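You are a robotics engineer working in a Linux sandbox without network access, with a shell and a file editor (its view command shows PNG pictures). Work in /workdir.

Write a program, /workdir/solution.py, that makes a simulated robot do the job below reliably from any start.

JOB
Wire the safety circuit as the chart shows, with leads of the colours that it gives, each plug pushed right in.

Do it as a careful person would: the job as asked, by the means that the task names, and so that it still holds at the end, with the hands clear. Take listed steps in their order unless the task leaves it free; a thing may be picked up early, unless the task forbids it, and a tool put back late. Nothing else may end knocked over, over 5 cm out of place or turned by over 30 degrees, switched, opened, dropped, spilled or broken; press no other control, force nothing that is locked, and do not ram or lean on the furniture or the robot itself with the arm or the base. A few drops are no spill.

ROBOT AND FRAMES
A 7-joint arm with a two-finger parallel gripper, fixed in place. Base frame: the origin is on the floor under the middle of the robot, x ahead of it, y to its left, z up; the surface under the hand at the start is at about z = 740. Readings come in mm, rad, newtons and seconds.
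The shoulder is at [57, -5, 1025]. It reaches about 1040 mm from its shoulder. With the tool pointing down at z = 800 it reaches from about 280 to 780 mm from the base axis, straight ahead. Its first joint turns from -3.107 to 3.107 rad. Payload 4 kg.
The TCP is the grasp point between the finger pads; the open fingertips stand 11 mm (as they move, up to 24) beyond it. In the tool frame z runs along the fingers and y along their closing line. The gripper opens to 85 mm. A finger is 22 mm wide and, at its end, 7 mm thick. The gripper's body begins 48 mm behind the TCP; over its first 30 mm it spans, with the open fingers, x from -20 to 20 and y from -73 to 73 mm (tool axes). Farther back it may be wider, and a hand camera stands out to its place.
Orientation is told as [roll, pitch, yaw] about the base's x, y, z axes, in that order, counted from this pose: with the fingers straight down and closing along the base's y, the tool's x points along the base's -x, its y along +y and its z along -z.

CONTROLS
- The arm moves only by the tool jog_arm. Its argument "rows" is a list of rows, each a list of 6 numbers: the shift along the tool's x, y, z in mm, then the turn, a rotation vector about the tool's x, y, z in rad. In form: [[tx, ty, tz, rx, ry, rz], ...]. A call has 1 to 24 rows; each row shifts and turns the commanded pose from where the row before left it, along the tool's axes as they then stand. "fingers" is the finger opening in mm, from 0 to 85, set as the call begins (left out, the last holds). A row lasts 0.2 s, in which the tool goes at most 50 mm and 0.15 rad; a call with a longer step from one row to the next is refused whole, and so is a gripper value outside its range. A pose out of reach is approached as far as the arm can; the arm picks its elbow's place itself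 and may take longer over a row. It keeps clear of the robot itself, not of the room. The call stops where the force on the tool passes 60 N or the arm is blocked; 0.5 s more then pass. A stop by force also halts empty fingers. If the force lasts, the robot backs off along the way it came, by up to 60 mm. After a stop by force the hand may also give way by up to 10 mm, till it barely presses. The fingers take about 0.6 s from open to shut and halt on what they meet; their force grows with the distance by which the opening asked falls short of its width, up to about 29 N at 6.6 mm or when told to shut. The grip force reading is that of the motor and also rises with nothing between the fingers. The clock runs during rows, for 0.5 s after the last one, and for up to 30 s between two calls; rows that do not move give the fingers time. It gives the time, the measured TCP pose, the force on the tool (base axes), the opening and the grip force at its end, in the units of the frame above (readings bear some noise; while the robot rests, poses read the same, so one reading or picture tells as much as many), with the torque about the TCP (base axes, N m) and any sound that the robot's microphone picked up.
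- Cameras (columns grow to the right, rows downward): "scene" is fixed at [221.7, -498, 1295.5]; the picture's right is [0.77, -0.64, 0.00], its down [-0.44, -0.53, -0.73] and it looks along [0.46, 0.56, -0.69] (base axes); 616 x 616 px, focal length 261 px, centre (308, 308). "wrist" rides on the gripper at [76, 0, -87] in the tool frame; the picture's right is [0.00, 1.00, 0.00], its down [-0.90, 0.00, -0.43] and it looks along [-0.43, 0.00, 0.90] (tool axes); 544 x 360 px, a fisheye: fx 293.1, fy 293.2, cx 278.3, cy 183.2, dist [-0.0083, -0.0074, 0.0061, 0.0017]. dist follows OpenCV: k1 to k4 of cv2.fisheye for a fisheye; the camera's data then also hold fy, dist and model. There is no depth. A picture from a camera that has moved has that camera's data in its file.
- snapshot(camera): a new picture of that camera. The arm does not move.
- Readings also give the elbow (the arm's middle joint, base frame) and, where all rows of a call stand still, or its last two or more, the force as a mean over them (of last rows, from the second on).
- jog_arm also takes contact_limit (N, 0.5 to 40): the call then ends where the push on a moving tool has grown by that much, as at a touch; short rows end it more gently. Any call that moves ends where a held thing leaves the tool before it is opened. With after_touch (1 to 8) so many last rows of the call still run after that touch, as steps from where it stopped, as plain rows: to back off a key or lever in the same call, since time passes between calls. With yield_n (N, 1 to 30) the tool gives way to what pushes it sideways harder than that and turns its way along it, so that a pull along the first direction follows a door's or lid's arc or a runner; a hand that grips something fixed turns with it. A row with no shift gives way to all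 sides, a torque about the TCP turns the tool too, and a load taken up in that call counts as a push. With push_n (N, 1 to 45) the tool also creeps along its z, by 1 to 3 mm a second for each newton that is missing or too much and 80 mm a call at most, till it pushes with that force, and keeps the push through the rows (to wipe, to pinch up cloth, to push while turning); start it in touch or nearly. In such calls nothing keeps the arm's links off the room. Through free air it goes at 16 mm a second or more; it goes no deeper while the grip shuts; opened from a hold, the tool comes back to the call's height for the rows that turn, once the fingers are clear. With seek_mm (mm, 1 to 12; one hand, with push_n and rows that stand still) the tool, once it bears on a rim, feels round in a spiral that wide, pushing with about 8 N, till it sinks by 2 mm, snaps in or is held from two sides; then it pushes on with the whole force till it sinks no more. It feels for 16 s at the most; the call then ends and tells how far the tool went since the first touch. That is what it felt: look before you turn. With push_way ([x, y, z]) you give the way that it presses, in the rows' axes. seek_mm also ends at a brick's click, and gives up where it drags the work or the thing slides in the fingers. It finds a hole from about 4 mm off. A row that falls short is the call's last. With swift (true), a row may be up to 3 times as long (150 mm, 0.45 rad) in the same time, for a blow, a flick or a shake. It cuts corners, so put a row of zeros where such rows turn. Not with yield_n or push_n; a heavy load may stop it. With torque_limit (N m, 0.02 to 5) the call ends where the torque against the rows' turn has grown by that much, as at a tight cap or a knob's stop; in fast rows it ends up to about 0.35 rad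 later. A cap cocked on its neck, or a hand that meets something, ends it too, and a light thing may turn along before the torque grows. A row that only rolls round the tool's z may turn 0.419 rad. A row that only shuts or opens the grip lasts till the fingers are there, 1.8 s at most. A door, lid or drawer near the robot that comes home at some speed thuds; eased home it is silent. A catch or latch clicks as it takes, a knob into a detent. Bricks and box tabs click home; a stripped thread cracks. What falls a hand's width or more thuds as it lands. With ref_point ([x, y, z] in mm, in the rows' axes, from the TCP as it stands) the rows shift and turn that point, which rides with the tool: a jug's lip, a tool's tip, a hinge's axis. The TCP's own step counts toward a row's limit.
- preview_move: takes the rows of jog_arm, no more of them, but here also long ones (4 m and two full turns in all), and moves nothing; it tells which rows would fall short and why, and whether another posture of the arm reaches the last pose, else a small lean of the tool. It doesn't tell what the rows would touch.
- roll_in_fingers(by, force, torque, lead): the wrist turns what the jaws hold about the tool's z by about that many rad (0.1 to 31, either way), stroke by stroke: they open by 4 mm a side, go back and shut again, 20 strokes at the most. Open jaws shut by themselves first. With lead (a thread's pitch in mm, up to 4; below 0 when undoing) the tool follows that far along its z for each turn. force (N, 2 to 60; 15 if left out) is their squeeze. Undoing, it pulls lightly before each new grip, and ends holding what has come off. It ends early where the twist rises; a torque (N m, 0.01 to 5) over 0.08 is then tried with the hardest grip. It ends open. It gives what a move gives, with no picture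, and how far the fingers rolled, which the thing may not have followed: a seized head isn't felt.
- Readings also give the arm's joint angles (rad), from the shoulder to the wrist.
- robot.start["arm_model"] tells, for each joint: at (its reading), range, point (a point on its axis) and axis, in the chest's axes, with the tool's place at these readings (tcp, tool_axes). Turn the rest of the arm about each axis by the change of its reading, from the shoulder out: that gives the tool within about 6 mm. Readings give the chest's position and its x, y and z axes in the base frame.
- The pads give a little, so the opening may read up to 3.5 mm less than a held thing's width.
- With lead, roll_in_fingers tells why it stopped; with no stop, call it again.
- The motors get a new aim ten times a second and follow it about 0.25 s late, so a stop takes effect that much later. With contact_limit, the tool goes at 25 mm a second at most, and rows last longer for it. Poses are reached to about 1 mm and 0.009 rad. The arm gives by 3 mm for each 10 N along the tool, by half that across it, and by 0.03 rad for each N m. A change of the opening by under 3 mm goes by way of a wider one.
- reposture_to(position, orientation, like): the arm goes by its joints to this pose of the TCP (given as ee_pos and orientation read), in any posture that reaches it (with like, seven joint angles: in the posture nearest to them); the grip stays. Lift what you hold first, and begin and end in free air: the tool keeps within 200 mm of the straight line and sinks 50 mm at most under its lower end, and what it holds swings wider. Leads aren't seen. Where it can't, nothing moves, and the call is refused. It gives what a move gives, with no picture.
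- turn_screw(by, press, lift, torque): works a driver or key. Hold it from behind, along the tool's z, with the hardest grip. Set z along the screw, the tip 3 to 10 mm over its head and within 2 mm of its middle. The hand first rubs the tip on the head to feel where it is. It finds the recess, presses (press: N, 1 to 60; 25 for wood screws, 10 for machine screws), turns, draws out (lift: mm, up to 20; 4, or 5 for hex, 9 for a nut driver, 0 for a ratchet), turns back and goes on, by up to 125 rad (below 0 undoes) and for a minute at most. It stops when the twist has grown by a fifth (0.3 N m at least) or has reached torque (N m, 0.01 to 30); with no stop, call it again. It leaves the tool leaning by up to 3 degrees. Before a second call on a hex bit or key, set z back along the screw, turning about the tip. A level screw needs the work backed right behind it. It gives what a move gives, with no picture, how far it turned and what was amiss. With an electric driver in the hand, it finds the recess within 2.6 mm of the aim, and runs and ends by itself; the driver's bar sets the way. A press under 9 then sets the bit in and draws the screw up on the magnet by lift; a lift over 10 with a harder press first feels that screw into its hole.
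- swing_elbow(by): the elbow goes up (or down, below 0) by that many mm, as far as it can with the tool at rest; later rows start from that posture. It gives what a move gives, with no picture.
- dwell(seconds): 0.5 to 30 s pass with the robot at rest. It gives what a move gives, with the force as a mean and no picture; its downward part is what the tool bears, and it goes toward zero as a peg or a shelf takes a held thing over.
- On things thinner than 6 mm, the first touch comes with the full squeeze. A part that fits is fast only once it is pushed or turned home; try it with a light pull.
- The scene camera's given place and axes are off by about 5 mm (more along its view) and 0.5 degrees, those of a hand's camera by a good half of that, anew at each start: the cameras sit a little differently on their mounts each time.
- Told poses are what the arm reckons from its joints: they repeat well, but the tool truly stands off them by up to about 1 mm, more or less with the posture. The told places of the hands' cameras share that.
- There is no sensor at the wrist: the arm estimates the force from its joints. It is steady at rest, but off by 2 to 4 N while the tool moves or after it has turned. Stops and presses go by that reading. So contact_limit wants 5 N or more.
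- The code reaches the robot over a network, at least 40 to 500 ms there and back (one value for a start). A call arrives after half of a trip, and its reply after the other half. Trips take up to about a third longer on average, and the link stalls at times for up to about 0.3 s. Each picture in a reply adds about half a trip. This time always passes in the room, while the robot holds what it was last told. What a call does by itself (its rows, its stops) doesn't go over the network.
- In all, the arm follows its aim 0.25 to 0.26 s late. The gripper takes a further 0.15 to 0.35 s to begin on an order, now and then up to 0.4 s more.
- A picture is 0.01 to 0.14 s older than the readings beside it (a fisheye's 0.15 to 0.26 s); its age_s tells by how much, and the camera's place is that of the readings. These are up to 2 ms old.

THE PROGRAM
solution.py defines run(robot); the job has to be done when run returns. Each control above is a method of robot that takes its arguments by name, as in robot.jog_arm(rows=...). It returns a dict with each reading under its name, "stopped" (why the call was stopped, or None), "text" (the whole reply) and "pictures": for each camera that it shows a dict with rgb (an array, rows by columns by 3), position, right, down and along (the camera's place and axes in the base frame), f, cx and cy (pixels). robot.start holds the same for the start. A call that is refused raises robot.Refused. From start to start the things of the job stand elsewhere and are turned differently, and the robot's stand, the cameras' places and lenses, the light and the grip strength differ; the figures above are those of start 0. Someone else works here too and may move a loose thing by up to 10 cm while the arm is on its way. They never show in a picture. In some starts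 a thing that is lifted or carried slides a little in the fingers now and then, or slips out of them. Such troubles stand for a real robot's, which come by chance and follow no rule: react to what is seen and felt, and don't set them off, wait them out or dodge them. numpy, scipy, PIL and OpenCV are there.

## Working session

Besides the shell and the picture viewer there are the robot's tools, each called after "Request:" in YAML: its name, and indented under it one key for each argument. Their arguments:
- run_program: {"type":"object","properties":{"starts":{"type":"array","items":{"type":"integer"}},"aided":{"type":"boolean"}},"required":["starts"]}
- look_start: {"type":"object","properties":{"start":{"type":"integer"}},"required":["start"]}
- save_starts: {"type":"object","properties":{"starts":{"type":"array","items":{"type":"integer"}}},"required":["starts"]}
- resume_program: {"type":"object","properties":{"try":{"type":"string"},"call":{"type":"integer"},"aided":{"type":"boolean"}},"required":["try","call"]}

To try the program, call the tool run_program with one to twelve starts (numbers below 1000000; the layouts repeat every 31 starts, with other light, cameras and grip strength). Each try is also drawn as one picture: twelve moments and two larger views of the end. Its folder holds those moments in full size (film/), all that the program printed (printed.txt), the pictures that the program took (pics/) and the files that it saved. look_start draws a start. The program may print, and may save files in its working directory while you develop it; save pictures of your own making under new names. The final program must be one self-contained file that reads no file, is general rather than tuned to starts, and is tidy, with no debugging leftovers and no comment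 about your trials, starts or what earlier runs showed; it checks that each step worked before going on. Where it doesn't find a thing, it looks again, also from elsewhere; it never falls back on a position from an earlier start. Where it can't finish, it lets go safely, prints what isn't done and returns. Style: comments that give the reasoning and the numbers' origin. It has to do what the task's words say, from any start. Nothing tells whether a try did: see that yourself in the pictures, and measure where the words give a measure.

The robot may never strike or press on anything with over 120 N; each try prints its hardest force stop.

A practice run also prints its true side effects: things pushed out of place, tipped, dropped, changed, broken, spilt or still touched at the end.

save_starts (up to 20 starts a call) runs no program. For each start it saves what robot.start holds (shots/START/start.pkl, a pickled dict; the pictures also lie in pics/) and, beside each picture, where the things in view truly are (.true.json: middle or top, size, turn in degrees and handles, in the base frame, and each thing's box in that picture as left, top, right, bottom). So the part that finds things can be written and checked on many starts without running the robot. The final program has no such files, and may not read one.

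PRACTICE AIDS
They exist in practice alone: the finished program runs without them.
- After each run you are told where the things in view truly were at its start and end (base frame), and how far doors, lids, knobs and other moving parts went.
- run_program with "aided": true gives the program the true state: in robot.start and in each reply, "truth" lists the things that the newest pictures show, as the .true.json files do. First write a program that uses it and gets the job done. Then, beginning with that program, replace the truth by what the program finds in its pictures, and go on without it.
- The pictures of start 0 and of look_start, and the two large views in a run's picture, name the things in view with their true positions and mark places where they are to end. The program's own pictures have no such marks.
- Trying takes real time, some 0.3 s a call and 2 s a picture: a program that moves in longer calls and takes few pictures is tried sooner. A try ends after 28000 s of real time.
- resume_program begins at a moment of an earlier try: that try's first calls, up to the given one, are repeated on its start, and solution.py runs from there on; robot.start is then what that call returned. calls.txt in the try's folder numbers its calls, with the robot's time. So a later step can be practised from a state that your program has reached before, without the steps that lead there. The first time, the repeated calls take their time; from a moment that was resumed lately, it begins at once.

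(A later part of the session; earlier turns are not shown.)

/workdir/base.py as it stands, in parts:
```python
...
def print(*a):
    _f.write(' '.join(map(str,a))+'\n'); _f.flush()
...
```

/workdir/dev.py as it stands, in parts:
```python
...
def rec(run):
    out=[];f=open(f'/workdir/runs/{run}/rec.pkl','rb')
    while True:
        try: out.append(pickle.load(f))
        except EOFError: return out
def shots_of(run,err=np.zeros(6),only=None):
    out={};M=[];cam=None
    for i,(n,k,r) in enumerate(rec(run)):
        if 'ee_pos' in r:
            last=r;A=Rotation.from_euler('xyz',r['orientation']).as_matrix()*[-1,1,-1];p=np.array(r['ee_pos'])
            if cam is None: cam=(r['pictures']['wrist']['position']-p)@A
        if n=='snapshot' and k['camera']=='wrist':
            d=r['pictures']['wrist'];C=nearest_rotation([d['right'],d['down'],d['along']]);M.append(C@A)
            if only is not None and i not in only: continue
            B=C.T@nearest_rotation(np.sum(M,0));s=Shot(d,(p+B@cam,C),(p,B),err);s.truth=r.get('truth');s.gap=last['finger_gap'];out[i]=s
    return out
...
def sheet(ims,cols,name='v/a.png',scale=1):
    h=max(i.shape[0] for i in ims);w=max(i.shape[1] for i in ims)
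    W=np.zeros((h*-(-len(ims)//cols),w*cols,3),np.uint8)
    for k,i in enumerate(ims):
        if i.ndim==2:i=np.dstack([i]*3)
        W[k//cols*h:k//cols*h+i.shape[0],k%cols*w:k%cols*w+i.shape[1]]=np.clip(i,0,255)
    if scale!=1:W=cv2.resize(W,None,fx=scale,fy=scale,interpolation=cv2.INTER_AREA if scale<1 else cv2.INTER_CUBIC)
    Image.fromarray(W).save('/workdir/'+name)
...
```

Request:
run_program:
  starts: [0,1,2,3,4,5,9,10]
  aided: true

```text
start 0: the program ran to its end; ended at 808 s after 449 calls; force stops 0; side effects: none; picture: runs/009_start0/film.png
truly, at the start (base frame, mm): red lead middle [413.0, 405.0, 743.0]; red plug middle [517.0, 358.0, 746.0], turned -124.0 degrees; red plug middle [494.0, 325.0, 746.0], turned -124.0 degrees; red lead middle [400.0, 234.0, 743.0]; red plug middle [509.0, 270.0, 746.0], turned -82.0 degrees; red plug middle [514.0, 230.0, 746.0], turned -82.0 degrees; yellow lead middle [438.0, 176.0, 743.0]; yellow plug middle [552.0, 188.0, 746.0], turned -94.0 degrees; yellow plug middle [549.0, 148.0, 746.0], turned -94.0 degrees; yellow lead middle [433.0, 34.0, 743.0]; yellow plug middle [539.0, 76.0, 746.0], turned -79.0 degrees; yellow plug middle [547.0, 37.0, 746.0], turned -79.0 degrees; blue lead middle [469.0, -90.0, 743.0]; blue plug middle [582.0, -68.0, 746.0], turned -89.0 degrees; blue plug middle [583.0, -108.0, 746.0], turned -89.0 degrees; blue lead middle [468.0, -166.0, 743.0]
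truly, at the end (base frame, mm): red lead middle [527.0, 203.0, 760.0]; red plug middle [630.0, 289.0, 774.0], turned -90.0 degrees; red plug middle [630.0, 119.0, 774.0], turned -90.0 degrees; red lead middle [533.0, 153.0, 762.0]; red plug middle [630.0, 255.0, 774.0], turned -90.0 degrees; red plug middle [630.0, 51.0, 774.0], turned -91.0 degrees; yellow lead middle [522.0, 143.0, 757.0]; yellow plug middle [630.0, 202.0, 774.0], turned -90.0 degrees; yellow plug middle [630.0, 85.0, 774.0], turned -90.0 degrees; yellow lead middle [529.0, 77.0, 761.0]; yellow plug middle [630.0, 168.0, 774.0], turned -90.0 degrees; yellow plug middle [630.0, -17.0, 774.0], turned -91.0 degrees; blue lead middle [529.0, -74.0, 759.0]; blue plug middle [630.0, 17.0, 774.0], turned -90.0 degrees; blue plug middle [631.0, -168.0, 774.0], turned -90.0 degrees; blue lead middle [522.0, -143.0, 759.0]
All wires are made, and each plug was seen to be right in.

start 1: the program ran to its end; ended at 968 s after 457 calls; force stops 0; side effects: none; picture: runs/009_start1/film.png
truly, at the start (base frame, mm): red lead middle [370.0, 339.0, 743.0]; red plug middle [462.0, 407.0, 746.0], turned -64.0 degrees; red plug middle [479.0, 371.0, 746.0], turned -64.0 degrees; red lead middle [450.0, 340.0, 746.0]; red plug middle [566.0, 335.0, 746.0], turned -116.0 degrees; red plug middle [549.0, 299.0, 746.0], turned -116.0 degrees; yellow lead middle [450.0, 178.0, 743.0]; yellow plug middle [555.0, 224.0, 746.0], turned -77.0 degrees; yellow plug middle [564.0, 185.0, 746.0], turned -77.0 degrees; yellow lead middle [452.0, 117.0, 743.0]; yellow plug middle [564.0, 141.0, 746.0], turned -88.0 degrees; yellow plug middle [565.0, 101.0, 746.0], turned -88.0 degrees; blue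 lead middle [452.0, 20.0, 746.0]; blue plug middle [563.0, 47.0, 746.0], turned -83.0 degrees; blue plug middle [564.0, 28.0, 746.0], turned -82.0 degrees; blue lead middle [486.0, -25.0, 748.0]
truly, at the end (base frame, mm): red lead middle [528.0, 252.0, 759.0]; red plug middle [630.0, 339.0, 774.0], turned -90.0 degrees; red plug middle [630.0, 169.0, 774.0], turned -90.0 degrees; red lead middle [534.0, 198.0, 763.0]; red plug middle [630.0, 305.0, 774.0], turned -90.0 degrees; red plug middle [630.0, 101.0, 774.0], turned -90.0 degrees; yellow lead middle [522.0, 193.0, 757.0]; yellow plug middle [630.0, 252.0, 774.0], turned -90.0 degrees; yellow plug middle [630.0, 135.0, 774.0], turned -90.0 degrees; yellow lead middle [529.0, 128.0, 762.0]; yellow plug middle [630.0, 218.0, 774.0], turned -90.0 degrees; yellow plug middle [630.0, 33.0, 774.0], turned -91.0 degrees; blue lead middle [529.0, -30.0, 758.0]; blue plug middle [630.0, 67.0, 774.0], turned -90.0 degrees; blue plug middle [631.0, -118.0, 774.0], turned -90.0 degrees; blue lead middle [537.0, -92.0, 759.0]
With a yellow lead, the plug had to be pulled clear first.
All wires are made, and each plug was seen to be right in.

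start 2: the program ran to its end; ended at 846 s after 444 calls; force stops 0; side effects: none; picture: runs/009_start2/film.png
truly, at the start (base frame, mm): red lead middle [353.0, 510.0, 743.0]; red plug middle [466.0, 489.0, 746.0], turned -111.0 degrees; red plug middle [452.0, 452.0, 746.0], turned -110.0 degrees; red lead middle [410.0, 391.0, 743.0]; red plug middle [524.0, 384.0, 746.0], turned -104.0 degrees; red plug middle [515.0, 345.0, 746.0], turned -104.0 degrees; yellow lead middle [429.0, 230.0, 743.0]; yellow plug middle [536.0, 271.0, 746.0], turned -79.0 degrees; yellow plug middle [544.0, 231.0, 746.0], turned -79.0 degrees; yellow lead middle [411.0, 80.0, 743.0]; yellow plug middle [519.0, 117.0, 746.0], turned -82.0 degrees; yellow plug middle [525.0, 77.0, 746.0], turned -82.0 degrees; blue lead middle [416.0, 0.0, 743.0]; blue plug middle [525.0, 37.0, 746.0], turned -81.0 degrees; blue plug middle [531.0, -2.0, 746.0], turned -81.0 degrees; blue lead middle [414.0, -63.0, 743.0]
truly, at the end (base frame, mm): red lead middle [477.0, 302.0, 762.0]; red plug middle [580.0, 389.0, 774.0], turned -90.0 degrees; red plug middle [581.0, 219.0, 774.0], turned -90.0 degrees; red lead middle [483.0, 252.0, 763.0]; red plug middle [580.0, 355.0, 774.0], turned -90.0 degrees; red plug middle [580.0, 151.0, 774.0], turned -90.0 degrees; yellow lead middle [472.0, 243.0, 758.0]; yellow plug middle [580.0, 302.0, 774.0], turned -90.0 degrees; yellow plug middle [580.0, 185.0, 774.0], turned -90.0 degrees; yellow lead middle [479.0, 177.0, 762.0]; yellow plug middle [580.0, 268.0, 774.0], turned -90.0 degrees; yellow plug middle [580.0, 83.0, 774.0], turned -90.0 degrees; blue lead middle [480.0, 29.0, 761.0]; blue plug middle [580.0, 117.0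, 774.0], turned -90.0 degrees; blue plug middle [580.0, -68.0, 774.0], turned -91.0 degrees; blue lead middle [480.0, -51.0, 777.0]
With a blue lead, the plug had to be pulled clear first.
All wires are made, and each plug was seen to be right in.

start 3: the program ran to its end; ended at 813 s after 464 calls; force stops 0; side effects: none; picture: runs/009_start3/film.png
truly, at the start (base frame, mm): red lead middle [592.0, 382.0, 743.0]; red plug middle [704.0, 360.0, 746.0], turned -111.0 degrees; red plug middle [689.0, 323.0, 746.0], turned -111.0 degrees; red lead middle [390.0, 183.0, 745.0]; red plug middle [503.0, 212.0, 746.0], turned -82.0 degrees; red plug middle [500.0, 179.0, 746.0], turned -85.0 degrees; yellow lead middle [405.0, 139.0, 743.0]; yellow plug middle [519.0, 121.0, 746.0], turned -109.0 degrees; yellow plug middle [504.0, 85.0, 746.0], turned -104.0 degrees; yellow lead middle [416.0, -1.0, 743.0]; yellow plug middle [529.0, 17.0, 746.0], turned -91.0 degrees; yellow plug middle [528.0, -23.0, 746.0], turned -91.0 degrees; blue lead middle [405.0, -112.0, 743.0]; blue plug middle [511.0, -67.0, 746.0], turned -77.0 degrees; blue plug middle [520.0, -106.0, 746.0], turned -77.0 degrees; blue lead middle [387.0, -233.0, 743.0]
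truly, at the end (base frame, mm): red lead middle [527.0, 153.0, 761.0]; red plug middle [630.0, 239.0, 774.0], turned -90.0 degrees; red plug middle [630.0, 69.0, 774.0], turned -90.0 degrees; red lead middle [533.0, 102.0, 763.0]; red plug middle [630.0, 205.0, 774.0], turned -90.0 degrees; red plug middle [630.0, 1.0, 774.0], turned -90.0 degrees; yellow lead middle [522.0, 93.0, 757.0]; yellow plug middle [630.0, 152.0, 774.0], turned -90.0 degrees; yellow plug middle [630.0, 35.0, 774.0], turned -90.0 degrees; yellow lead middle [530.0, 26.0, 759.0]; yellow plug middle [630.0, 118.0, 774.0], turned -90.0 degrees; yellow plug middle [630.0, -67.0, 774.0], turned -90.0 degrees; blue lead middle [529.0, -126.0, 760.0]; blue plug middle [631.0, -33.0, 774.0], turned -90.0 degrees; blue plug middle [631.0, -218.0, 774.0], turned -90.0 degrees; blue lead middle [523.0, -192.0, 756.0]
With a green lead, the hand did not get there.
With a green lead, the plug had to be pulled clear first.
All wires are made, and each plug was seen to be right in.

start 4: the program ran to its end; ended at 821 s after 442 calls; force stops 0; side effects: none; picture: runs/009_start4/film.png
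truly, at the start (base frame, mm): red lead middle [472.0, 445.0, 743.0]; red plug middle [585.0, 467.0, 746.0], turned -89.0 degrees; red plug middle [585.0, 427.0, 746.0], turned -89.0 degrees; red lead middle [331.0, 266.0, 743.0]; red plug middle [428.0, 328.0, 746.0], turned -67.0 degrees; red plug middle [443.0, 291.0, 746.0], turned -67.0 degrees; yellow lead middle [419.0, 222.0, 743.0]; yellow plug middle [531.0, 241.0, 746.0], turned -91.0 degrees; yellow plug middle [531.0, 201.0, 746.0], turned -91.0 degrees; yellow lead middle [385.0, 49.0, 743.0]; yellow plug middle [492.0, 88.0, 746.0], turned -80.0 degrees; yellow plug middle [499.0, 48.0, 746.0], turned -80.0 degrees; blue lead middle [395.0, -36.0, 743.0]; blue plug middle [507.0, -8.0, 746.0], turned -86.0 degrees; blue plug middle [510.0, -48.0, 746.0], turned -86.0 degrees; blue lead middle [421.0, -133.0, 743.0]
truly, at the end (base frame, mm): red lead middle [477.0, 252.0, 762.0]; red plug middle [580.0, 339.0, 774.0], turned -90.0 degrees; red plug middle [580.0, 169.0, 774.0], turned -90.0 degrees; red lead middle [483.0, 202.0, 763.0]; red plug middle [580.0, 305.0, 774.0], turned -90.0 degrees; red plug middle [580.0, 101.0, 774.0], turned -90.0 degrees; yellow lead middle [472.0, 193.0, 758.0]; yellow plug middle [580.0, 252.0, 774.0], turned -90.0 degrees; yellow plug middle [580.0, 135.0, 774.0], turned -90.0 degrees; yellow lead middle [479.0, 127.0, 762.0]; yellow plug middle [580.0, 218.0, 774.0], turned -90.0 degrees; yellow plug middle [580.0, 33.0, 774.0], turned -90.0 degrees; blue lead middle [478.0, -24.0, 763.0]; blue plug middle [580.0, 67.0, 774.0], turned -90.0 degrees; blue plug middle [581.0, -118.0, 774.0], turned -90.0 degrees; blue lead middle [472.0, -94.0, 757.0]
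All wires are made, and each plug was seen to be right in.

start 5: the program ran to its end; ended at 747 s after 417 calls; force stops 0; side effects: none; picture: runs/009_start5/film.png
truly, at the start (base frame, mm): red lead middle [459.0, 432.0, 743.0]; red plug middle [570.0, 468.0, 746.0], turned -77.0 degrees; red plug middle [569.0, 434.0, 746.0], turned -79.0 degrees; red lead middle [490.0, 366.0, 743.0]; red plug middle [604.0, 373.0, 746.0], turned -93.0 degrees; red plug middle [599.0, 334.0, 746.0], turned -97.0 degrees; yellow lead middle [524.0, 221.0, 743.0]; yellow plug middle [627.0, 271.0, 746.0], turned -74.0 degrees; yellow plug middle [638.0, 232.0, 746.0], turned -74.0 degrees; yellow lead middle [461.0, 129.0, 743.0]; yellow plug middle [575.0, 132.0, 746.0], turned -99.0 degrees; yellow plug middle [569.0, 92.0, 746.0], turned -99.0 degrees; blue lead middle [468.0, 14.0, 743.0]; blue plug middle [576.0, 52.0, 746.0], turned -80.0 degrees; blue plug middle [583.0, 13.0, 746.0], turned -80.0 degrees; blue lead middle [465.0, -54.0, 743.0]
truly, at the end (base frame, mm): red lead middle [577.0, 302.0, 761.0]; red plug middle [680.0, 389.0, 774.0], turned -90.0 degrees; red plug middle [680.0, 219.0, 774.0], turned -90.0 degrees; red lead middle [583.0, 253.0, 762.0]; red plug middle [680.0, 355.0, 774.0], turned -90.0 degrees; red plug middle [680.0, 151.0, 774.0], turned -90.0 degrees; yellow lead middle [572.0, 243.0, 757.0]; yellow plug middle [680.0, 302.0, 774.0], turned -90.0 degrees; yellow plug middle [680.0, 185.0, 774.0], turned -90.0 degrees; yellow lead middle [580.0, 178.0, 760.0]; yellow plug middle [680.0, 268.0, 774.0], turned -90.0 degrees; yellow plug middle [680.0, 83.0, 774.0], turned -90.0 degrees; blue lead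 middle [578.0, 24.0, 762.0]; blue plug middle [680.0, 117.0, 774.0], turned -90.0 degrees; blue plug middle [681.0, -68.0, 774.0], turned -90.0 degrees; blue lead middle [572.0, -41.0, 757.0]
All wires are made, and each plug was seen to be right in.

start 9: the program ran to its end; ended at 951 s after 513 calls; force stops 0; side effects: none; picture: runs/009_start9/film.png
truly, at the start (base frame, mm): red lead middle [433.0, 404.0, 743.0]; red plug middle [532.0, 460.0, 746.0], turned -71.0 degrees; red plug middle [546.0, 423.0, 746.0], turned -71.0 degrees; red lead middle [453.0, 310.0, 743.0]; red plug middle [555.0, 361.0, 746.0], turned -74.0 degrees; red plug middle [566.0, 322.0, 746.0], turned -74.0 degrees; yellow lead middle [422.0, 229.0, 744.0]; yellow plug middle [536.0, 269.0, 746.0], turned -79.0 degrees; yellow plug middle [526.0, 239.0, 747.0], turned -70.0 degrees; yellow lead middle [467.0, 179.0, 745.0]; yellow plug middle [579.0, 186.0, 746.0], turned -98.0 degrees; yellow plug middle [580.0, 149.0, 746.0], turned -97.0 degrees; blue lead middle [436.0, 8.0, 744.0]; blue plug middle [531.0, 75.0, 746.0], turned -61.0 degrees; blue plug middle [539.0, 49.0, 746.0], turned -60.0 degrees; blue lead middle [471.0, -40.0, 744.0]
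truly, at the end (base frame, mm): red lead middle [528.0, 303.0, 758.0]; red plug middle [630.0, 389.0, 774.0], turned -89.0 degrees; red plug middle [630.0, 219.0, 774.0], turned -90.0 degrees; red lead middle [534.0, 252.0, 758.0]; red plug middle [630.0, 355.0, 774.0], turned -90.0 degrees; red plug middle [630.0, 151.0, 774.0], turned -90.0 degrees; yellow lead middle [521.0, 243.0, 764.0]; yellow plug middle [630.0, 185.0, 774.0], turned 90.0 degrees; yellow plug middle [630.0, 302.0, 774.0], turned 90.0 degrees; yellow lead middle [530.0, 177.0, 760.0]; yellow plug middle [630.0, 268.0, 774.0], turned -90.0 degrees; yellow plug middle [630.0, 83.0, 774.0], turned -90.0 degrees; blue lead middle [529.0, 17.0, 761.0]; blue plug middle [630.0, 117.0, 774.0], turned -90.0 degrees; blue plug middle [630.0, -68.0, 774.0], turned -90.0 degrees; blue lead middle [533.0, -47.0, 761.0]
With a yellow lead, the plug had to be pulled clear first.
With a yellow lead, the plug had to be pulled clear first.
With a yellow lead, the plug had to be pulled clear first.
All wires are made, and each plug was seen to be right in.

start 10: the program ran to its end; ended at 797 s after 459 calls; force stops 0; side effects: none; picture: runs/009_start10/film.png
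truly, at the start (base frame, mm): red lead middle [538.0, 528.0, 743.0]; red plug middle [650.0, 505.0, 746.0], turned -112.0 degrees; red plug middle [635.0, 468.0, 746.0], turned -112.0 degrees; red lead middle [508.0, 335.0, 743.0]; red plug middle [619.0, 364.0, 746.0], turned -86.0 degrees; red plug middle [622.0, 324.0, 746.0], turned -86.0 degrees; yellow lead middle [469.0, 279.0, 743.0]; yellow plug middle [583.0, 283.0, 746.0], turned -98.0 degrees; yellow plug middle [578.0, 244.0, 746.0], turned -98.0 degrees; yellow lead middle [485.0, 108.0, 743.0]; yellow plug middle [595.0, 140.0, 746.0], turned -84.0 degrees; yellow plug middle [599.0, 100.0, 746.0], turned -84.0 degrees; blue lead middle [529.0, 26.0, 743.0]; blue plug middle [642.0, 45.0, 746.0], turned -91.0 degrees; blue plug middle [642.0, 5.0, 746.0], turned -91.0 degrees; blue lead middle [422.0, -17.0, 743.0]
truly, at the end (base frame, mm): red lead middle [577.0, 302.0, 761.0]; red plug middle [680.0, 389.0, 774.0], turned -90.0 degrees; red plug middle [680.0, 219.0, 774.0], turned -90.0 degrees; red lead middle [583.0, 252.0, 761.0]; red plug middle [680.0, 355.0, 774.0], turned -90.0 degrees; red plug middle [680.0, 151.0, 774.0], turned -90.0 degrees; yellow lead middle [572.0, 243.0, 756.0]; yellow plug middle [680.0, 302.0, 774.0], turned -90.0 degrees; yellow plug middle [680.0, 185.0, 774.0], turned -90.0 degrees; yellow lead middle [579.0, 177.0, 760.0]; yellow plug middle [680.0, 268.0, 774.0], turned -90.0 degrees; yellow plug middle [680.0, 83.0, 774.0], turned -90.0 degrees; blue lead middle [577.0, 23.0, 772.0]; blue plug middle [680.0, 117.0, 774.0], turned -89.0 degrees; blue plug middle [680.0, -68.0, 774.0], turned -90.0 degrees; blue lead middle [581.0, -59.0, 761.0]
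With a red lead, the plug had to be pulled clear first.
All wires are made, and each plug was seen to be right in.
```

```bash
cd /workdir
cp -r src src_009; cat > st.py <<'E'
# summary of logs
import sys,re,glob,numpy as np
for d in sorted(glob.glob('runs/'+sys.argv[1]+'*'),key=lambda d:int(d.split('start')[1])):
    L=open(d+'/log.txt').read().splitlines();g=lambda t:[l for l in L if '] '+t+' ' in l]
    sup=[float(re.search(r'support ([\d.]+)',l)[1]) for l in g('MEASURE')]
    ih=[(np.linalg.norm(eval(re.search(r'tip (\[.*?\])',l)[1])),float(re.search(r'support ([\d.]+)',l)[1])) for l in g('INHAND')]
    se=[-eval(re.search(r'\d (\[.*?\])',l.split('SEATED')[1])[1])[0] for l in g('SEATED')]
    cr=[int(m[1]) for l in g('GRASP') if (m:=re.search(r"'crowding', (\d+)",l)) and int(m[1])>0]
    F=max(np.linalg.norm(eval(re.search(r' F (\[.*?\])',l)[1])) for l in L if '  . ' in l)
    print(d[5:],'moves',len(g('MOVE')),'aside',len(g('ASIDE')),'pull',len(g('PULL')),'probe',len(g('PROBE')),'push',len(g('PUSH')),'snap',sum('snap' in l for l in g('PUSH')),'untw',len(g('UNTWIST')),'touch',len(g('TOUCH')),'minsup %.2f'%min(sup),'inhand max %.1f minsup %.2f'%(max(a for a,b in ih),min(b for a,b in ih)),'out %.1f..%.1f'%(min(se),max(se)),'crowd',cr,'F %.0f'%F,L[-1].split('] ')[0].split()[1],'s real',L[-1].split()[-3])
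    if len(sys.argv)>2:
        for l in L:
            if 'SETBACK' in l or 'REFUSED' in l: print('    ',l[:150])
            elif '  . ' in l and not re.search(r'j7 [-\d.]+\s*$',l): print('    ',l.split(']')[0]+']',l.split(' F ')[1][:150])
E
python st.py 009 v
```

```text
009_start0 moves 16 aside 2 pull 0 probe 16 push 16 snap 16 untw 2 touch 0 minsup 1.00 inhand max 2.0 minsup 0.70 out -0.4..1.4 crowd [] F 19 808 s real 1163.64
     [18 30] REFUSED reposture_to it found no way there; nothing moved
     [65 125] [-13.8, 1.3, 4.6] g 12.9 j7 0.16 snap 
     [87 161] [-15.7, 1.7, 4.7] g 12.1 j7 -0.12 snap 
     [111 207] [-15.9, -0.6, 3.7] g 12.5 j7 0.13 snap 
     [135 248] [-15.6, -2.1, 5.3] g 12.1 j7 -0.23 snap 
     [160 295] [-14.0, 1.6, 6.9] g 12.9 j7 -0.01 snap 
     [182 334] [-14.5, -0.3, 2.4] g 12.1 j7 -0.31 snap 
     [205 378] [-10.5, -0.5, 2.3] g 12.5 j7 -0.1 snap 
     [227 417] [-14.8, 0.4, 3.1] g 12.1 j7 0.2 snap 
     [267 488] [-14.8, -1.0, 1.5] g 12.9 j7 0.14 snap 
     [289 525] [-13.3, 3.7, 3.0] g 12.5 j7 0.5 snap 
     [311 568] [-15.4, 1.7, 3.6] g 12.9 j7 0.29 snap 
     [335 609] [-12.4, 0.2, 2.8] g 12.1 j7 0.4 snap 
     [358 653] [-14.3, 0.3, 4.3] g 12.9 j7 0.17 snap 
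     [380 691] [-14.5, 3.3, 5.2] g 12.5 j7 0.52 snap 
     [403 738] [-17.8, 1.0, 6.5] g 12.5 j7 0.35 snap 
     [426 776] [-12.6, 1.8, 2.6] g 12.5 j7 0.61 snap 
009_start1 moves 16 aside 1 pull 1 probe 16 push 16 snap 16 untw 0 touch 0 minsup 1.00 inhand max 1.7 minsup 0.71 out -0.6..1.2 crowd [87] F 17 968 s real 1356.98
     [48 100] SETBACK the plug had to be pulled clear first
     [67 140] [-16.7, -0.9, 4.8] g 12.8 j7 -0.15 snap 
     [91 187] [-14.5, -0.1, 4.0] g 12.1 j7 -0.28 snap 
     [114 238] [-16.6, 0.7, 3.8] g 12.8 j7 -0.04 snap 
     [137 284] [-13.2, -2.3, 2.4] g 12.1 j7 -0.42 snap 
     [175 366] [-14.0, 1.1, 5.1] g 12.1 j7 0.21 snap 
     [199 415] [-15.3, 1.3, 4.6] g 12.1 j7 0.27 snap 
     [223 465] [-14.9, -0.8, 5.5] g 12.8 j7 0.25 snap 
     [247 512] [-14.9, 1.2, 3.1] g 12.1 j7 -0.01 snap 
     [273 573] [-15.7, -2.0, 4.5] g 12.8 j7 -0.39 snap 
     [296 624] [-12.0, 0.0, 2.2] g 12.1 j7 -0.57 snap 
     [318 674] [-15.0, -1.4, 5.5] g 12.4 j7 -0.49 snap 
     [341 721] [-14.9, -0.7, 2.8] g 12.1 j7 -0.26 snap 
     [364 776] [-14.1, -1.6, 4.5] g 12.8 j7 -0.09 snap 
     [387 826] [-15.7, 0.5, 3.8] g 12.4 j7 0.19 snap 
     [411 883] [-14.9, -0.4, 3.8] g 12.8 j7 -0.11 snap 
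     [434 929] [-14.8, 0.8, 3.3] g 12.1 j7 0.21 snap 
009_start2 moves 16 aside 0 pull 1 probe 16 push 16 snap 16 untw 2 touch 0 minsup 1.00 inhand max 2.8 minsup 0.74 out -0.4..0.4 crowd [28] F 21 846 s real 1266.84
     [40 77] [-16.2, -2.6, 4.8] g 12.9 j7 -0.16 snap 
     [63 117] [-12.0, 1.0, 3.8] g 12.0 j7 -0.31 snap 
     [85 163] [-16.5, 0.1, 6.5] g 12.9 j7 -0.03 snap 
     [108 204] [-15.5, -1.6, 3.7] g 12.3 j7 -0.43 snap 
     [133 251] [-16.6, -3.4, 3.8] g 12.3 j7 -0.29 snap 
     [156 292] [-14.2, -2.4, 2.5] g 12.0 j7 -0.02 snap 
     [184 341] SETBACK the plug had to be pulled clear first
     [206 382] [-13.9, 0.4, 1.1] g 12.9 j7 -0.09 snap 
     [229 421] [-14.7, -1.6, 4.0] g 12.0 j7 0.04 snap 
     [254 470] [-14.5, -2.0, 5.1] g 12.9 j7 -0.19 snap 
     [276 510] [-16.3, 2.7, 2.8] g 12.9 j7 0.21 snap 
     [298 559] [-14.1, -2.9, 5.8] g 12.9 j7 -0.67 snap 
     [321 602] [-13.9, -4.9, 3.4] g 12.0 j7 -0.85 snap 
     [345 653] [-17.1, -0.9, 3.7] g 12.9 j7 -1.13 snap 
     [371 710] [-20.2, 0.0, 4.2] g 12.0 j7 -0.78 snap 
     [398 768] [-13.5, 1.1, 5.8] g 12.3 j7 0.13 snap 
     [421 812] [-13.2, 0.1, 0.6] g 12.0 j7 0.39 snap 
009_start3 moves 18 aside 0 pull 1 probe 16 push 16 snap 16 untw 2 touch 0 minsup 1.00 inhand max 3.0 minsup 0.73 out -0.6..1.1 crowd [4] F 17 813 s real 1250.59
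     [44 81] [-13.5, -1.5, 0.9] g 13.0 j7 0.35 snap 
     [68 118] [-15.6, -2.8, 2.6] g 11.9 j7 0.06 snap 
     [92 158] [-15.4, 2.3, 6.2] g 13.0 j7 0.66 snap 
     [116 196] [-14.3, 0.2, 2.5] g 12.2 j7 0.77 snap 
     [141 237] [-13.0, -0.1, 5.3] g 13.0 j7 0.03 snap 
     [163 273] [-15.5, 2.3, 4.6] g 11.9 j7 0.3 snap 
     [185 315] [-16.2, 0.8, 5.0] g 13.0 j7 0.11 snap 
     [207 353] [-13.7, -1.1, 2.5] g 11.9 j7 -0.19 snap 
     [231 399] [-14.8, 1.8, 3.3] g 11.9 j7 0.57 snap 
     [260 443] [-15.6, 0.6, 6.5] g 13.0 j7 0.87 snap 
     [283 493] [-15.2, -0.3, 4.2] g 13.0 j7 0.15 snap 
     [305 528] [-14.9, -1.7, 4.5] g 11.9 j7 -0.1 snap 
     [328 568] [-14.1, 4.2, 5.2] g 13.0 j7 0.82 snap 
     [352 608] [-15.3, 1.2, 4.1] g 11.9 j7 0.58 snap 
     [375 651] [-16.0, 2.8, 5.3] g 11.9 j7 0.78 snap 
     [392 675] SETBACK the hand did not get there
     [421 742] SETBACK the plug had to be pulled clear first
     [441 784] [-14.2, 4.1, 5.1] g 11.9 j7 0.36 snap 
009_start4 moves 16 aside 1 pull 0 probe 16 push 16 snap 16 untw 4 touch 0 minsup 1.00 inhand max 1.9 minsup 0.75 out -1.3..0.7 crowd [14] F 18 821 s real 1154.77
     [46 101] [-11.2, -2.9, 5.8] g 12.7 j7 0.09 snap 
     [68 137] [-13.0, -2.0, 4.0] g 12.3 j7 -0.18 snap 
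     [108 206] [-13.6, -0.8, 4.6] g 12.7 j7 0.65 snap 
     [130 242] [-14.8, 1.0, 4.8] g 12.3 j7 0.84 snap 
     [152 287] [-13.0, -1.3, 2.9] g 12.7 j7 0.29 snap 
     [174 328] [-14.4, -6.0, 5.4] g 12.0 j7 -0.1 snap 
     [198 376] [-12.7, -1.4, 2.3] g 12.7 j7 -0.28 snap 
     [222 415] [-10.7, 0.7, 1.2] g 12.0 j7 0.0 snap 
     [247 463] [-16.2, 0.2, 7.9] g 12.7 j7 0.28 snap 
     [271 504] [-10.5, -0.9, 3.1] g 12.7 j7 0.61 snap 
     [294 553] [-12.6, -0.8, 5.6] g 12.7 j7 -0.27 snap 
     [318 593] [-13.7, -1.7, 4.6] g 12.0 j7 -0.55 snap 
     [340 639] [-10.2, -0.6, 3.2] g 12.7 j7 -0.82 snap 
     [368 694] [-12.2, -0.8, 4.1] g 12.7 j7 -0.66 snap 
     [395 750] [-14.3, 0.6, 6.0] g 12.7 j7 0.43 snap 
     [419 790] [-13.3, 2.6, 7.1] g 12.0 j7 0.7 snap 
009_start5 moves 16 aside 1 pull 0 probe 16 push 16 snap 16 untw 0 touch 0 minsup 1.00 inhand max 1.9 minsup 0.75 out -0.6..1.3 crowd [] F 17 747 s real 1089.88
     [40 73] [-16.1, -0.8, 3.8] g 12.8 j7 -0.04 snap 
     [62 110] [-15.3, -1.1, 4.4] g 12.0 j7 -0.26 snap 
     [85 154] [-14.6, -2.4, 7.3] g 12.8 j7 0.03 snap 
     [107 192] [-14.9, -4.6, 2.8] g 12.0 j7 -0.36 snap 
     [129 233] [-11.8, -1.0, 4.6] g 12.8 j7 -0.21 snap 
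     [151 272] [-13.3, -1.1, 2.1] g 12.0 j7 0.13 snap 
     [174 318] [-13.5, -2.2, 6.7] g 12.8 j7 -0.13 snap 
     [198 361] [-13.7, -3.9, 1.9] g 12.0 j7 -0.46 snap 
     [236 430] [-15.6, -0.9, 4.0] g 12.8 j7 0.26 snap 
     [258 468] [-15.5, 0.4, 5.0] g 12.0 j7 0.42 snap 
     [280 510] [-13.5, -2.2, 5.5] g 12.8 j7 0.58 snap 
     [304 549] [-10.7, 1.7, 4.3] g 12.0 j7 0.59 snap 
     [326 591] [-14.7, 1.4, 5.4] g 12.8 j7 0.48 snap 
     [349 632] [-14.6, -2.0, 4.9] g 12.0 j7 0.21 snap 
     [371 677] [-13.6, -0.8, 4.9] g 12.8 j7 0.44 snap 
     [394 716] [-16.5, 3.0, 3.5] g 12.0 j7 0.67 snap 
009_start9 moves 19 aside 2 pull 3 probe 16 push 16 snap 16 untw 1 touch 1 minsup 0.96 inhand max 2.1 minsup 0.61 out -0.4..1.2 crowd [246, 189, 26, 7, 9, 2] F 18 951 s real 1458.06
     [57 103] [-1.7, 0.7, 2.3] g 10.8 j7 -0.96  stopped in row 4: the force on the tool changed by as much as was asked; the commanded pose now lies on the row's li
     [62 115] SETBACK the plug had to be pulled clear first
     [98 183] [-13.7, 0.6, 4.4] g 12.9 j7 -0.12 snap 
     [121 221] [-13.2, 0.0, 3.9] g 12.9 j7 -0.39 snap 
     [149 267] SETBACK the plug had to be pulled clear first
     [173 305] SETBACK the plug had to be pulled clear first
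     [191 344] [-12.3, -1.1, 3.2] g 12.9 j7 -0.84 snap 
     [213 383] [-14.0, -3.8, 3.0] g 12.4 j7 -0.96 snap 
     [237 431] [-15.1, -0.2, 5.2] g 12.4 j7 0.29 snap 
     [262 474] [-12.2, -2.6, 5.0] g 12.4 j7 0.04 snap 
     [286 525] [-13.0, -2.7, 5.3] g 12.9 j7 -0.35 snap 
     [308 565] [-13.3, -5.4, 3.2] g 12.9 j7 -0.6 snap 
     [332 612] [-12.4, -1.0, 5.1] g 12.0 j7 -0.32 snap 
     [354 653] [-16.7, -5.4, 5.1] g 12.0 j7 -0.46 snap 
     [376 696] [-12.3, -3.6, 3.8] g 12.9 j7 -0.45 snap 
     [400 740] [-13.4, -2.5, 1.5] g 12.0 j7 -0.19 snap 
     [422 788] [-12.1, -0.7, 5.6] g 12.9 j7 -0.02 snap 
     [446 831] [-10.9, -0.1, 4.6] g 12.4 j7 0.28 snap 
     [468 881] [-13.8, -1.0, 5.6] g 12.9 j7 0.06 snap 
     [490 919] [-13.8, 1.4, 3.9] g 12.0 j7 0.36 snap 
009_start10 moves 17 aside 1 pull 1 probe 16 push 16 snap 16 untw 0 touch 0 minsup 1.00 inhand max 2.1 minsup 0.68 out -1.6..1.1 crowd [158] F 19 797 s real 1208.89
     [42 75] [-13.6, 1.0, 4.9] g 12.9 j7 -0.03 snap 
     [66 113] [-17.9, -3.2, 5.1] g 11.9 j7 -0.24 snap 
     [88 154] [-16.1, 0.1, 3.5] g 12.9 j7 0.05 snap 
     [111 191] [-17.0, -3.8, 3.9] g 11.9 j7 -0.35 snap 
     [134 231] [-14.4, -1.6, 2.9] g 12.9 j7 -0.2 snap 
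     [158 269] [-14.3, -1.9, 5.2] g 11.9 j7 0.15 snap 
     [186 313] SETBACK the plug had to be pulled clear first
     [209 360] [-16.9, -2.1, 4.9] g 12.9 j7 -0.11 snap 
     [232 402] [-18.1, -5.3, 4.0] g 11.9 j7 -0.44 snap 
     [270 473] [-15.5, 0.1, 3.1] g 12.9 j7 0.49 snap 
     [292 510] [-15.1, -0.4, 5.6] g 11.9 j7 0.36 snap 
     [317 557] [-16.6, -1.3, 7.2] g 12.9 j7 0.33 snap 
     [340 594] [-15.7, 0.6, 2.4] g 11.9 j7 0.65 snap 
     [366 640] [-14.9, 0.2, 4.1] g 12.9 j7 0.52 snap 
     [391 681] [-16.1, -2.6, 4.4] g 11.9 j7 0.23 snap 
     [414 726] [-15.8, 2.4, 5.8] g 12.9 j7 0.48 snap 
     [436 767] [-14.0, 0.8, 2.1] g 11.9 j7 0.67 snap 
```

View /workdir/runs/009_start2/film.png

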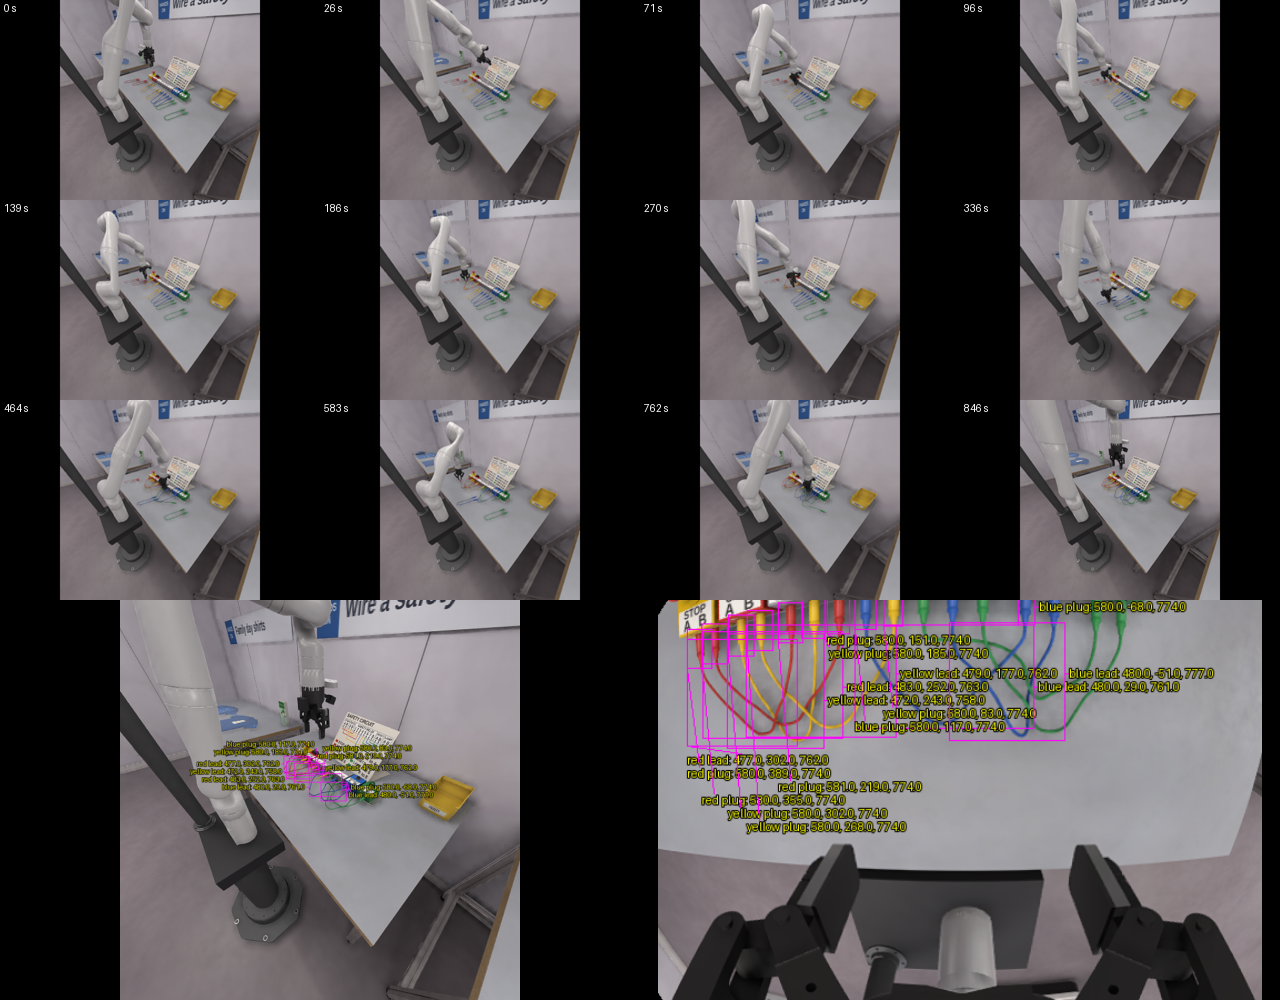

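```bash
cd /workdir && sed -i "s/j7 \[-\\\\d.\]+\\\\s\*\$/j7 [-\\\\d.]+\\\\s*(snap)?\\\\s*\$/" st.py && grep -n "j7" st.py; cat > ends.py <<'E'
# python ends.py PREFIX colour : the survey pictures with 2 plugs of that colour seated (first lead done) for each run
from dev import *
L=[]
for d in sorted(glob.glob('runs/'+sys.argv[1]+'*'),key=lambda d:int(d.split('start')[1])):
    R=rec(d[5:]);log=open(d+'/log.txt').read().splitlines()
    for col in sys.argv[2].split(','):
        P=[l for l in log if ' PAIR '+col in l and l.count('(None')==2];i=int(P[0][1:].split()[0])
        im=np.array(R[i][2]['pictures']['wrist']['rgb'])[:270,70:470].copy();cv2.putText(im,d.split('_')[1][5:]+':'+str(i),(150,262),0,.6,(255,255,255),2);L.append(im)
sheet(L,4)
E
python ends.py 009 green
```

```text
14:            elif '  . ' in l and not re.search(r'j7 [-\d.]+\s*$',l): print('    ',l.split(']')[0]+']',l.split(' F ')[1][:150])
```

View /workdir/v/a.png

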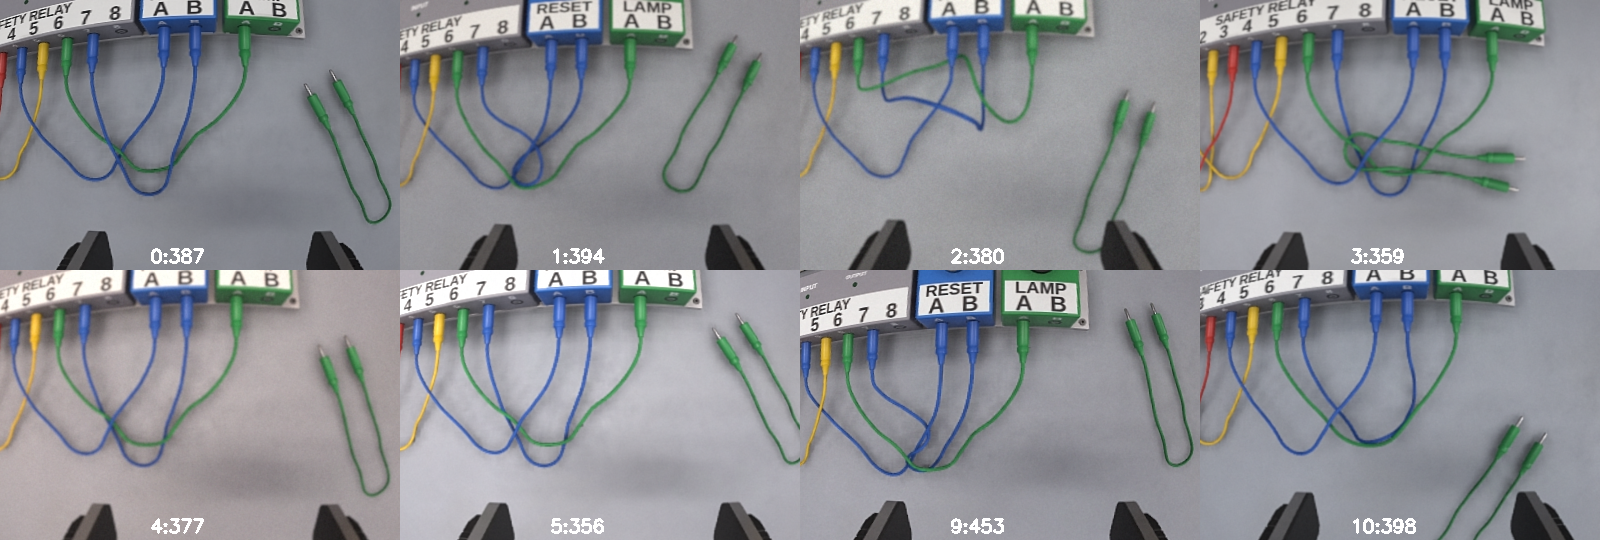

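```bash
cd /workdir && for s in 0 1 2 3 9 10; do echo == $s; grep -E "ASIDE|PULL|GRASP None|UNTW|REFUS|TOUCH" runs/009_start$s/log.txt | cut -c1-130; done; sed -n '/^\[382 /,/^\[422 /p' runs/009_start3/log.txt | grep -v stretch | cut -c1-190
```

```text
== 0
[17 27] UNTWIST [1.41, 0.34, 1.83, 1.82, 2.66, -1.15, -2.6]
[18 30] REFUSED reposture_to it found no way there; nothing moved
[21 33] UNTWIST [1.83, 0.98, 1.92, 1.85, 2.19, -1.46, -2.97]
[41 79] ASIDE yellow [-107.34, 75.1, 6.71] -> [-220.0, 75.58, 7.5]
[244 441] ASIDE blue [-64.35, -161.26, 6.43] -> [-220.0, -160.94, 7.5]
== 1
[37 74] PULL yellow 5 crowding 1.0 shift [-136.93, -19.77, 0.0] turn 0.0
[154 316] ASIDE green [-70.02, -222.78, 6.91] -> [-220.0, -231.21, 7.5]
== 2
[175 319] PULL blue 7 crowding 0.0 shift [-154.6, 0.09, 0.0] turn -0.22
[350 659] UNTWIST [-0.46, 0.99, -1.33, 1.97, 1.35, 1.12, -1.45]
[376 716] UNTWIST [-0.98, 1.09, -1.47, 2.01, 1.38, 1.15, -1.02]
== 3
[17 26] UNTWIST [-1.36, 0.28, -1.49, 1.76, 0.35, 1.07, -0.21]
[394 678] UNTWIST [-1.15, 1.57, -1.94, 1.3, 1.58, 2.06, 3.06]
[411 719] PULL green 5 crowding 0.0 shift [-99.87, -50.65, 0.0] turn 1.5
== 9
[35 63] ASIDE yellow [-68.11, 86.3, 6.93] -> [-220.0, 127.41, 7.5]
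[53 95] PULL yellow 9 crowding 49.53 shift [-34.62, 66.07, 0.0] turn -0.15
[57 103] TOUCH [0.26, 0.66, 3.41]
[75 136] ASIDE green [-52.19, -198.46, 6.88] -> [-220.0, -238.29, 7.5]
[140 248] PULL yellow 11 crowding 44.94 shift [-12.94, 88.48, 0.0] turn -0.09
[164 289] PULL yellow 11 crowding 0.0 shift [-11.36, 7.49, 0.0] turn -0.0
[220 392] UNTWIST [-0.98, 0.41, -1.25, 1.89, 0.56, 0.93, -0.49]
== 10
[177 292] PULL red 7 crowding 0.0 shift [-162.73, -21.52, 0.0] turn 0.31
[249 428] ASIDE blue [-55.51, -95.63, 6.69] -> [-220.0, -75.38, 7.5]
[382 659]    found green [(1.78, [471.0, -318.0, 746.0], -105)]
[382 659] PAIR green [(9, [627.0, -101.0], 0), (14, [628.0, -305.0], 0), (11, [627.0, -169.0], 0), (None, [471.0, -318.0], -105)] [([(0, 1, 8), (2, 3, 13)], 0.0), ([(0, 2, 14), (1, 3, 20)], 
[382 659] MOVE green [-172.86, -268.02, 6.42] -> 15
[383 663]   . jog 13 {'fingers': 85} [345.5, -338.0, 826.8] [0.002, 0.253, -1.829] F [-0.8, 2.1, -0.7] g 85.3 j7 2.65  
[385 666]   . jog 9 {'fingers': 85} [568.3, -397.0, 829.0] [0.002, 0.248, -1.829] F [-3.4, 1.0, -0.7] g 85.3 j7 2.23  
[387 668]   . jog 6 {'fingers': 85} [456.7, -366.6, 828.4] [0.0, 0.253, -1.829] F [-1.7, 0.2, -0.3] g 85.3 j7 2.45  
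[388 668]    found green [(1.9, [471.0, -318.0, 746.0], -105)]
[388 668] MEASURE green [470.04, -321.49, 745.59] -105.14 0.24 support 1.0 moved 1.03
[388 668] GRASP (24, 'opening', 23.0, 'crowding', 0, 'lean', [0.08, 0.0])
[389 672]   . jog 24 {'fingers': 23.00000000000002} [465.6, -334.3, 822.7] [0.077, 0.136, 0.084] F [-1.5, -0.4, -1.5] g 23.0 j7 3.06  
[390 673]   . jog 10  [465.1, -333.0, 822.8] [0.077, 0.136, 0.084] F [-2.6, 0.0, -2.2] g 23.0 j7 3.05  
[391 674]   . jog 10  [465.1, -332.9, 822.7] [0.077, 0.136, 0.084] F [-2.2, 0.0, -2.2] g 23.0 j7 3.05  
[392 675]   . jog 10  [465.1, -332.9, 822.7] [0.077, 0.136, 0.084] F [-2.0, -0.1, -1.9] g 23.0 j7 3.05  
[392 675] SETBACK the hand did not get there
[393 676]   . jog 2 {'fingers': 33.0} [465.1, -332.9, 822.7] [0.077, 0.136, 0.093] F [-2.8, 1.5, -3.6] g 33.1 j7 3.06  
[394 678]   . jog 3  [465.0, -333.1, 840.2] [0.077, 0.136, 0.093] F [-2.4, 1.4, -3.2] g 33.1 j7 3.06  
[394 678] UNTWIST [-1.15, 1.57, -1.94, 1.3, 1.58, 2.06, 3.06]
[395 678]   . jog 24  [464.4, -329.8, 841.1] [0.077, 0.137, 0.101] F [-3.3, 0.3, -3.4] g 33.1 j7 3.06  
[396 679]   . jog 1  [464.4, -330.0, 841.0] [0.077, 0.137, 0.101] F [-2.4, 0.0, -3.9] g 33.1 j7 3.06  
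[397 694]   . rep 0 {'position': [464.4, -330.0, 841.0], 'orientation': [0.07699999999999999, 0.137, 0.101]} [464.6, -329.9, 840.7] [0.079, 0.141, 0.101] F [-3.8, 0.7, -1.0] g 33.1 j7 -1.8  
[398 699]   . jog 23 {'fingers': 85} [480.6, -208.7, 987.3] [0.004, 0.253, -3.138] F [-2.7, 1.5, 2.4] g 85.0 j7 0.81  
[399 699]    found green [(1.76, [471.0, -318.0, 746.0], -105)]
[399 699] PAIR green [(9, [627.0, -101.0], 0), (14, [628.0, -305.0], 0), (11, [627.0, -169.0], 0), (None, [471.0, -318.0], -105)] [([(0, 1, 7), (2, 3, 12)], 0.0), ([(0, 2, 15), (1, 3, 16)], 
[399 699] MOVE green [-172.89, -267.78, 6.42] -> 15
[400 704]   . jog 13 {'fingers': 85} [345.1, -336.9, 827.3] [0.002, 0.253, -1.838] F [-3.1, 0.5, -0.3] g 85.0 j7 2.48  
[402 706]   . jog 9 {'fingers': 85} [568.1, -396.5, 827.9] [-0.002, 0.253, -1.831] F [-3.8, 1.0, 0.9] g 85.0 j7 2.14  
[404 708]   . jog 6 {'fingers': 85} [457.1, -366.5, 828.7] [-0.002, 0.251, -1.831] F [-2.6, 1.0, 0.1] g 85.0 j7 2.31  
[405 708]    found green [(1.9, [471.0, -319.0, 746.0], -105)]
[405 708] MEASURE green [470.0, -321.85, 745.87] -104.89 0.33 support 1.0 moved 1.46
[405 708] GRASP (24, 'opening', 23.0, 'crowding', 0, 'lean', [0.08, 0.0])
[406 714]   . jog 23 {'fingers': 85} [380.8, -161.5, 825.8] [-0.007, 0.253, 1.471] F [-2.3, -0.5, -1.2] g 85.0 j7 -0.51  
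[408 717]   . jog 9 {'fingers': 85} [608.9, -181.8, 829.7] [0.002, 0.246, 1.473] F [-1.2, 1.6, 0.1] g 85.0 j7 -0.9  
[410 719]   . jog 6 {'fingers': 85} [495.1, -172.4, 827.0] [0.002, 0.255, 1.475] F [-1.1, 1.6, 1.1] g 85.0 j7 -0.7  
[411 719] PULL green 5 crowding 0.0 shift [-99.87, -50.65, 0.0] turn 1.5
[412 724]   . jog 23 {'fingers': 14.000000000000023} [483.2, -268.2, 818.0] [-0.004, 0.001, -1.752] F [0.0, 1.7, 0.6] g 14.4 j7 2.07  
[413 726]   . jog 5  [483.5, -266.4, 778.6] [-0.004, 0.001, -1.754] F [-0.6, 1.6, 2.8] g 14.0 j7 2.07  
[414 727]   . jog 2  [483.3, -268.1, 779.0] [0.005, 0.0, -1.763] F [-1.8, 1.8, 0.4] g 14.4 j7 2.07  
[415 728]   . jog 4 {'contact_limit': 8} [483.7, -267.9, 764.6] [0.003, 0.0, -1.753] F [-0.7, -1.1, 1.3] g 14.4 j7 2.08  
[416 729]   . jog 1  [483.7, -267.9, 764.3] [0.003, 0.0, -1.753] F [0.2, -0.7, 2.5] g 14.4 j7 2.08  
[417 730]   . jog 2 {'fingers': 0} [482.9, -267.3, 764.1] [0.002, 0.0, -1.753] F [-2.9, -0.9, 5.0] g 2.9 j7 2.08  
[417 730] CLOSED [-0.43, 0.32, 0.22] gap 2.9 F [-2.9, -0.9, 5.0]
[418 737]   . jog 16 {'contact_limit': 9} [385.2, -316.2, 788.4] [0.003, 0.0, -0.253] F [5.6, 1.7, -4.8] g 2.9 j7 3.06  
[419 738]   . jog 3 {'contact_limit': 9} [386.2, -314.3, 764.1] [0.002, 0.0, -0.253] F [1.0, 2.9, 3.8] g 2.9 j7 2.96  
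[420 740]   . jog 2 {'fingers': 12.9} [384.9, -315.3, 764.3] [0.0, 0.0, -0.253] F [0.0, 1.1, 4.4] g 13.3 j7 2.96  
[421 742]   . jog 6  [385.1, -314.2, 839.7] [0.002, -0.002, -0.255] F [0.8, 2.9, -1.7] g 13.3 j7 2.94  
[421 742] SETBACK the plug had to be pulled clear first
[422 743]   . jog 2 {'fingers': 23.3} [385.0, -314.7, 839.5] [0.0, 0.001, -0.257] F [0.5, 1.3, -1.2] g 23.0 j7 2.93  
```

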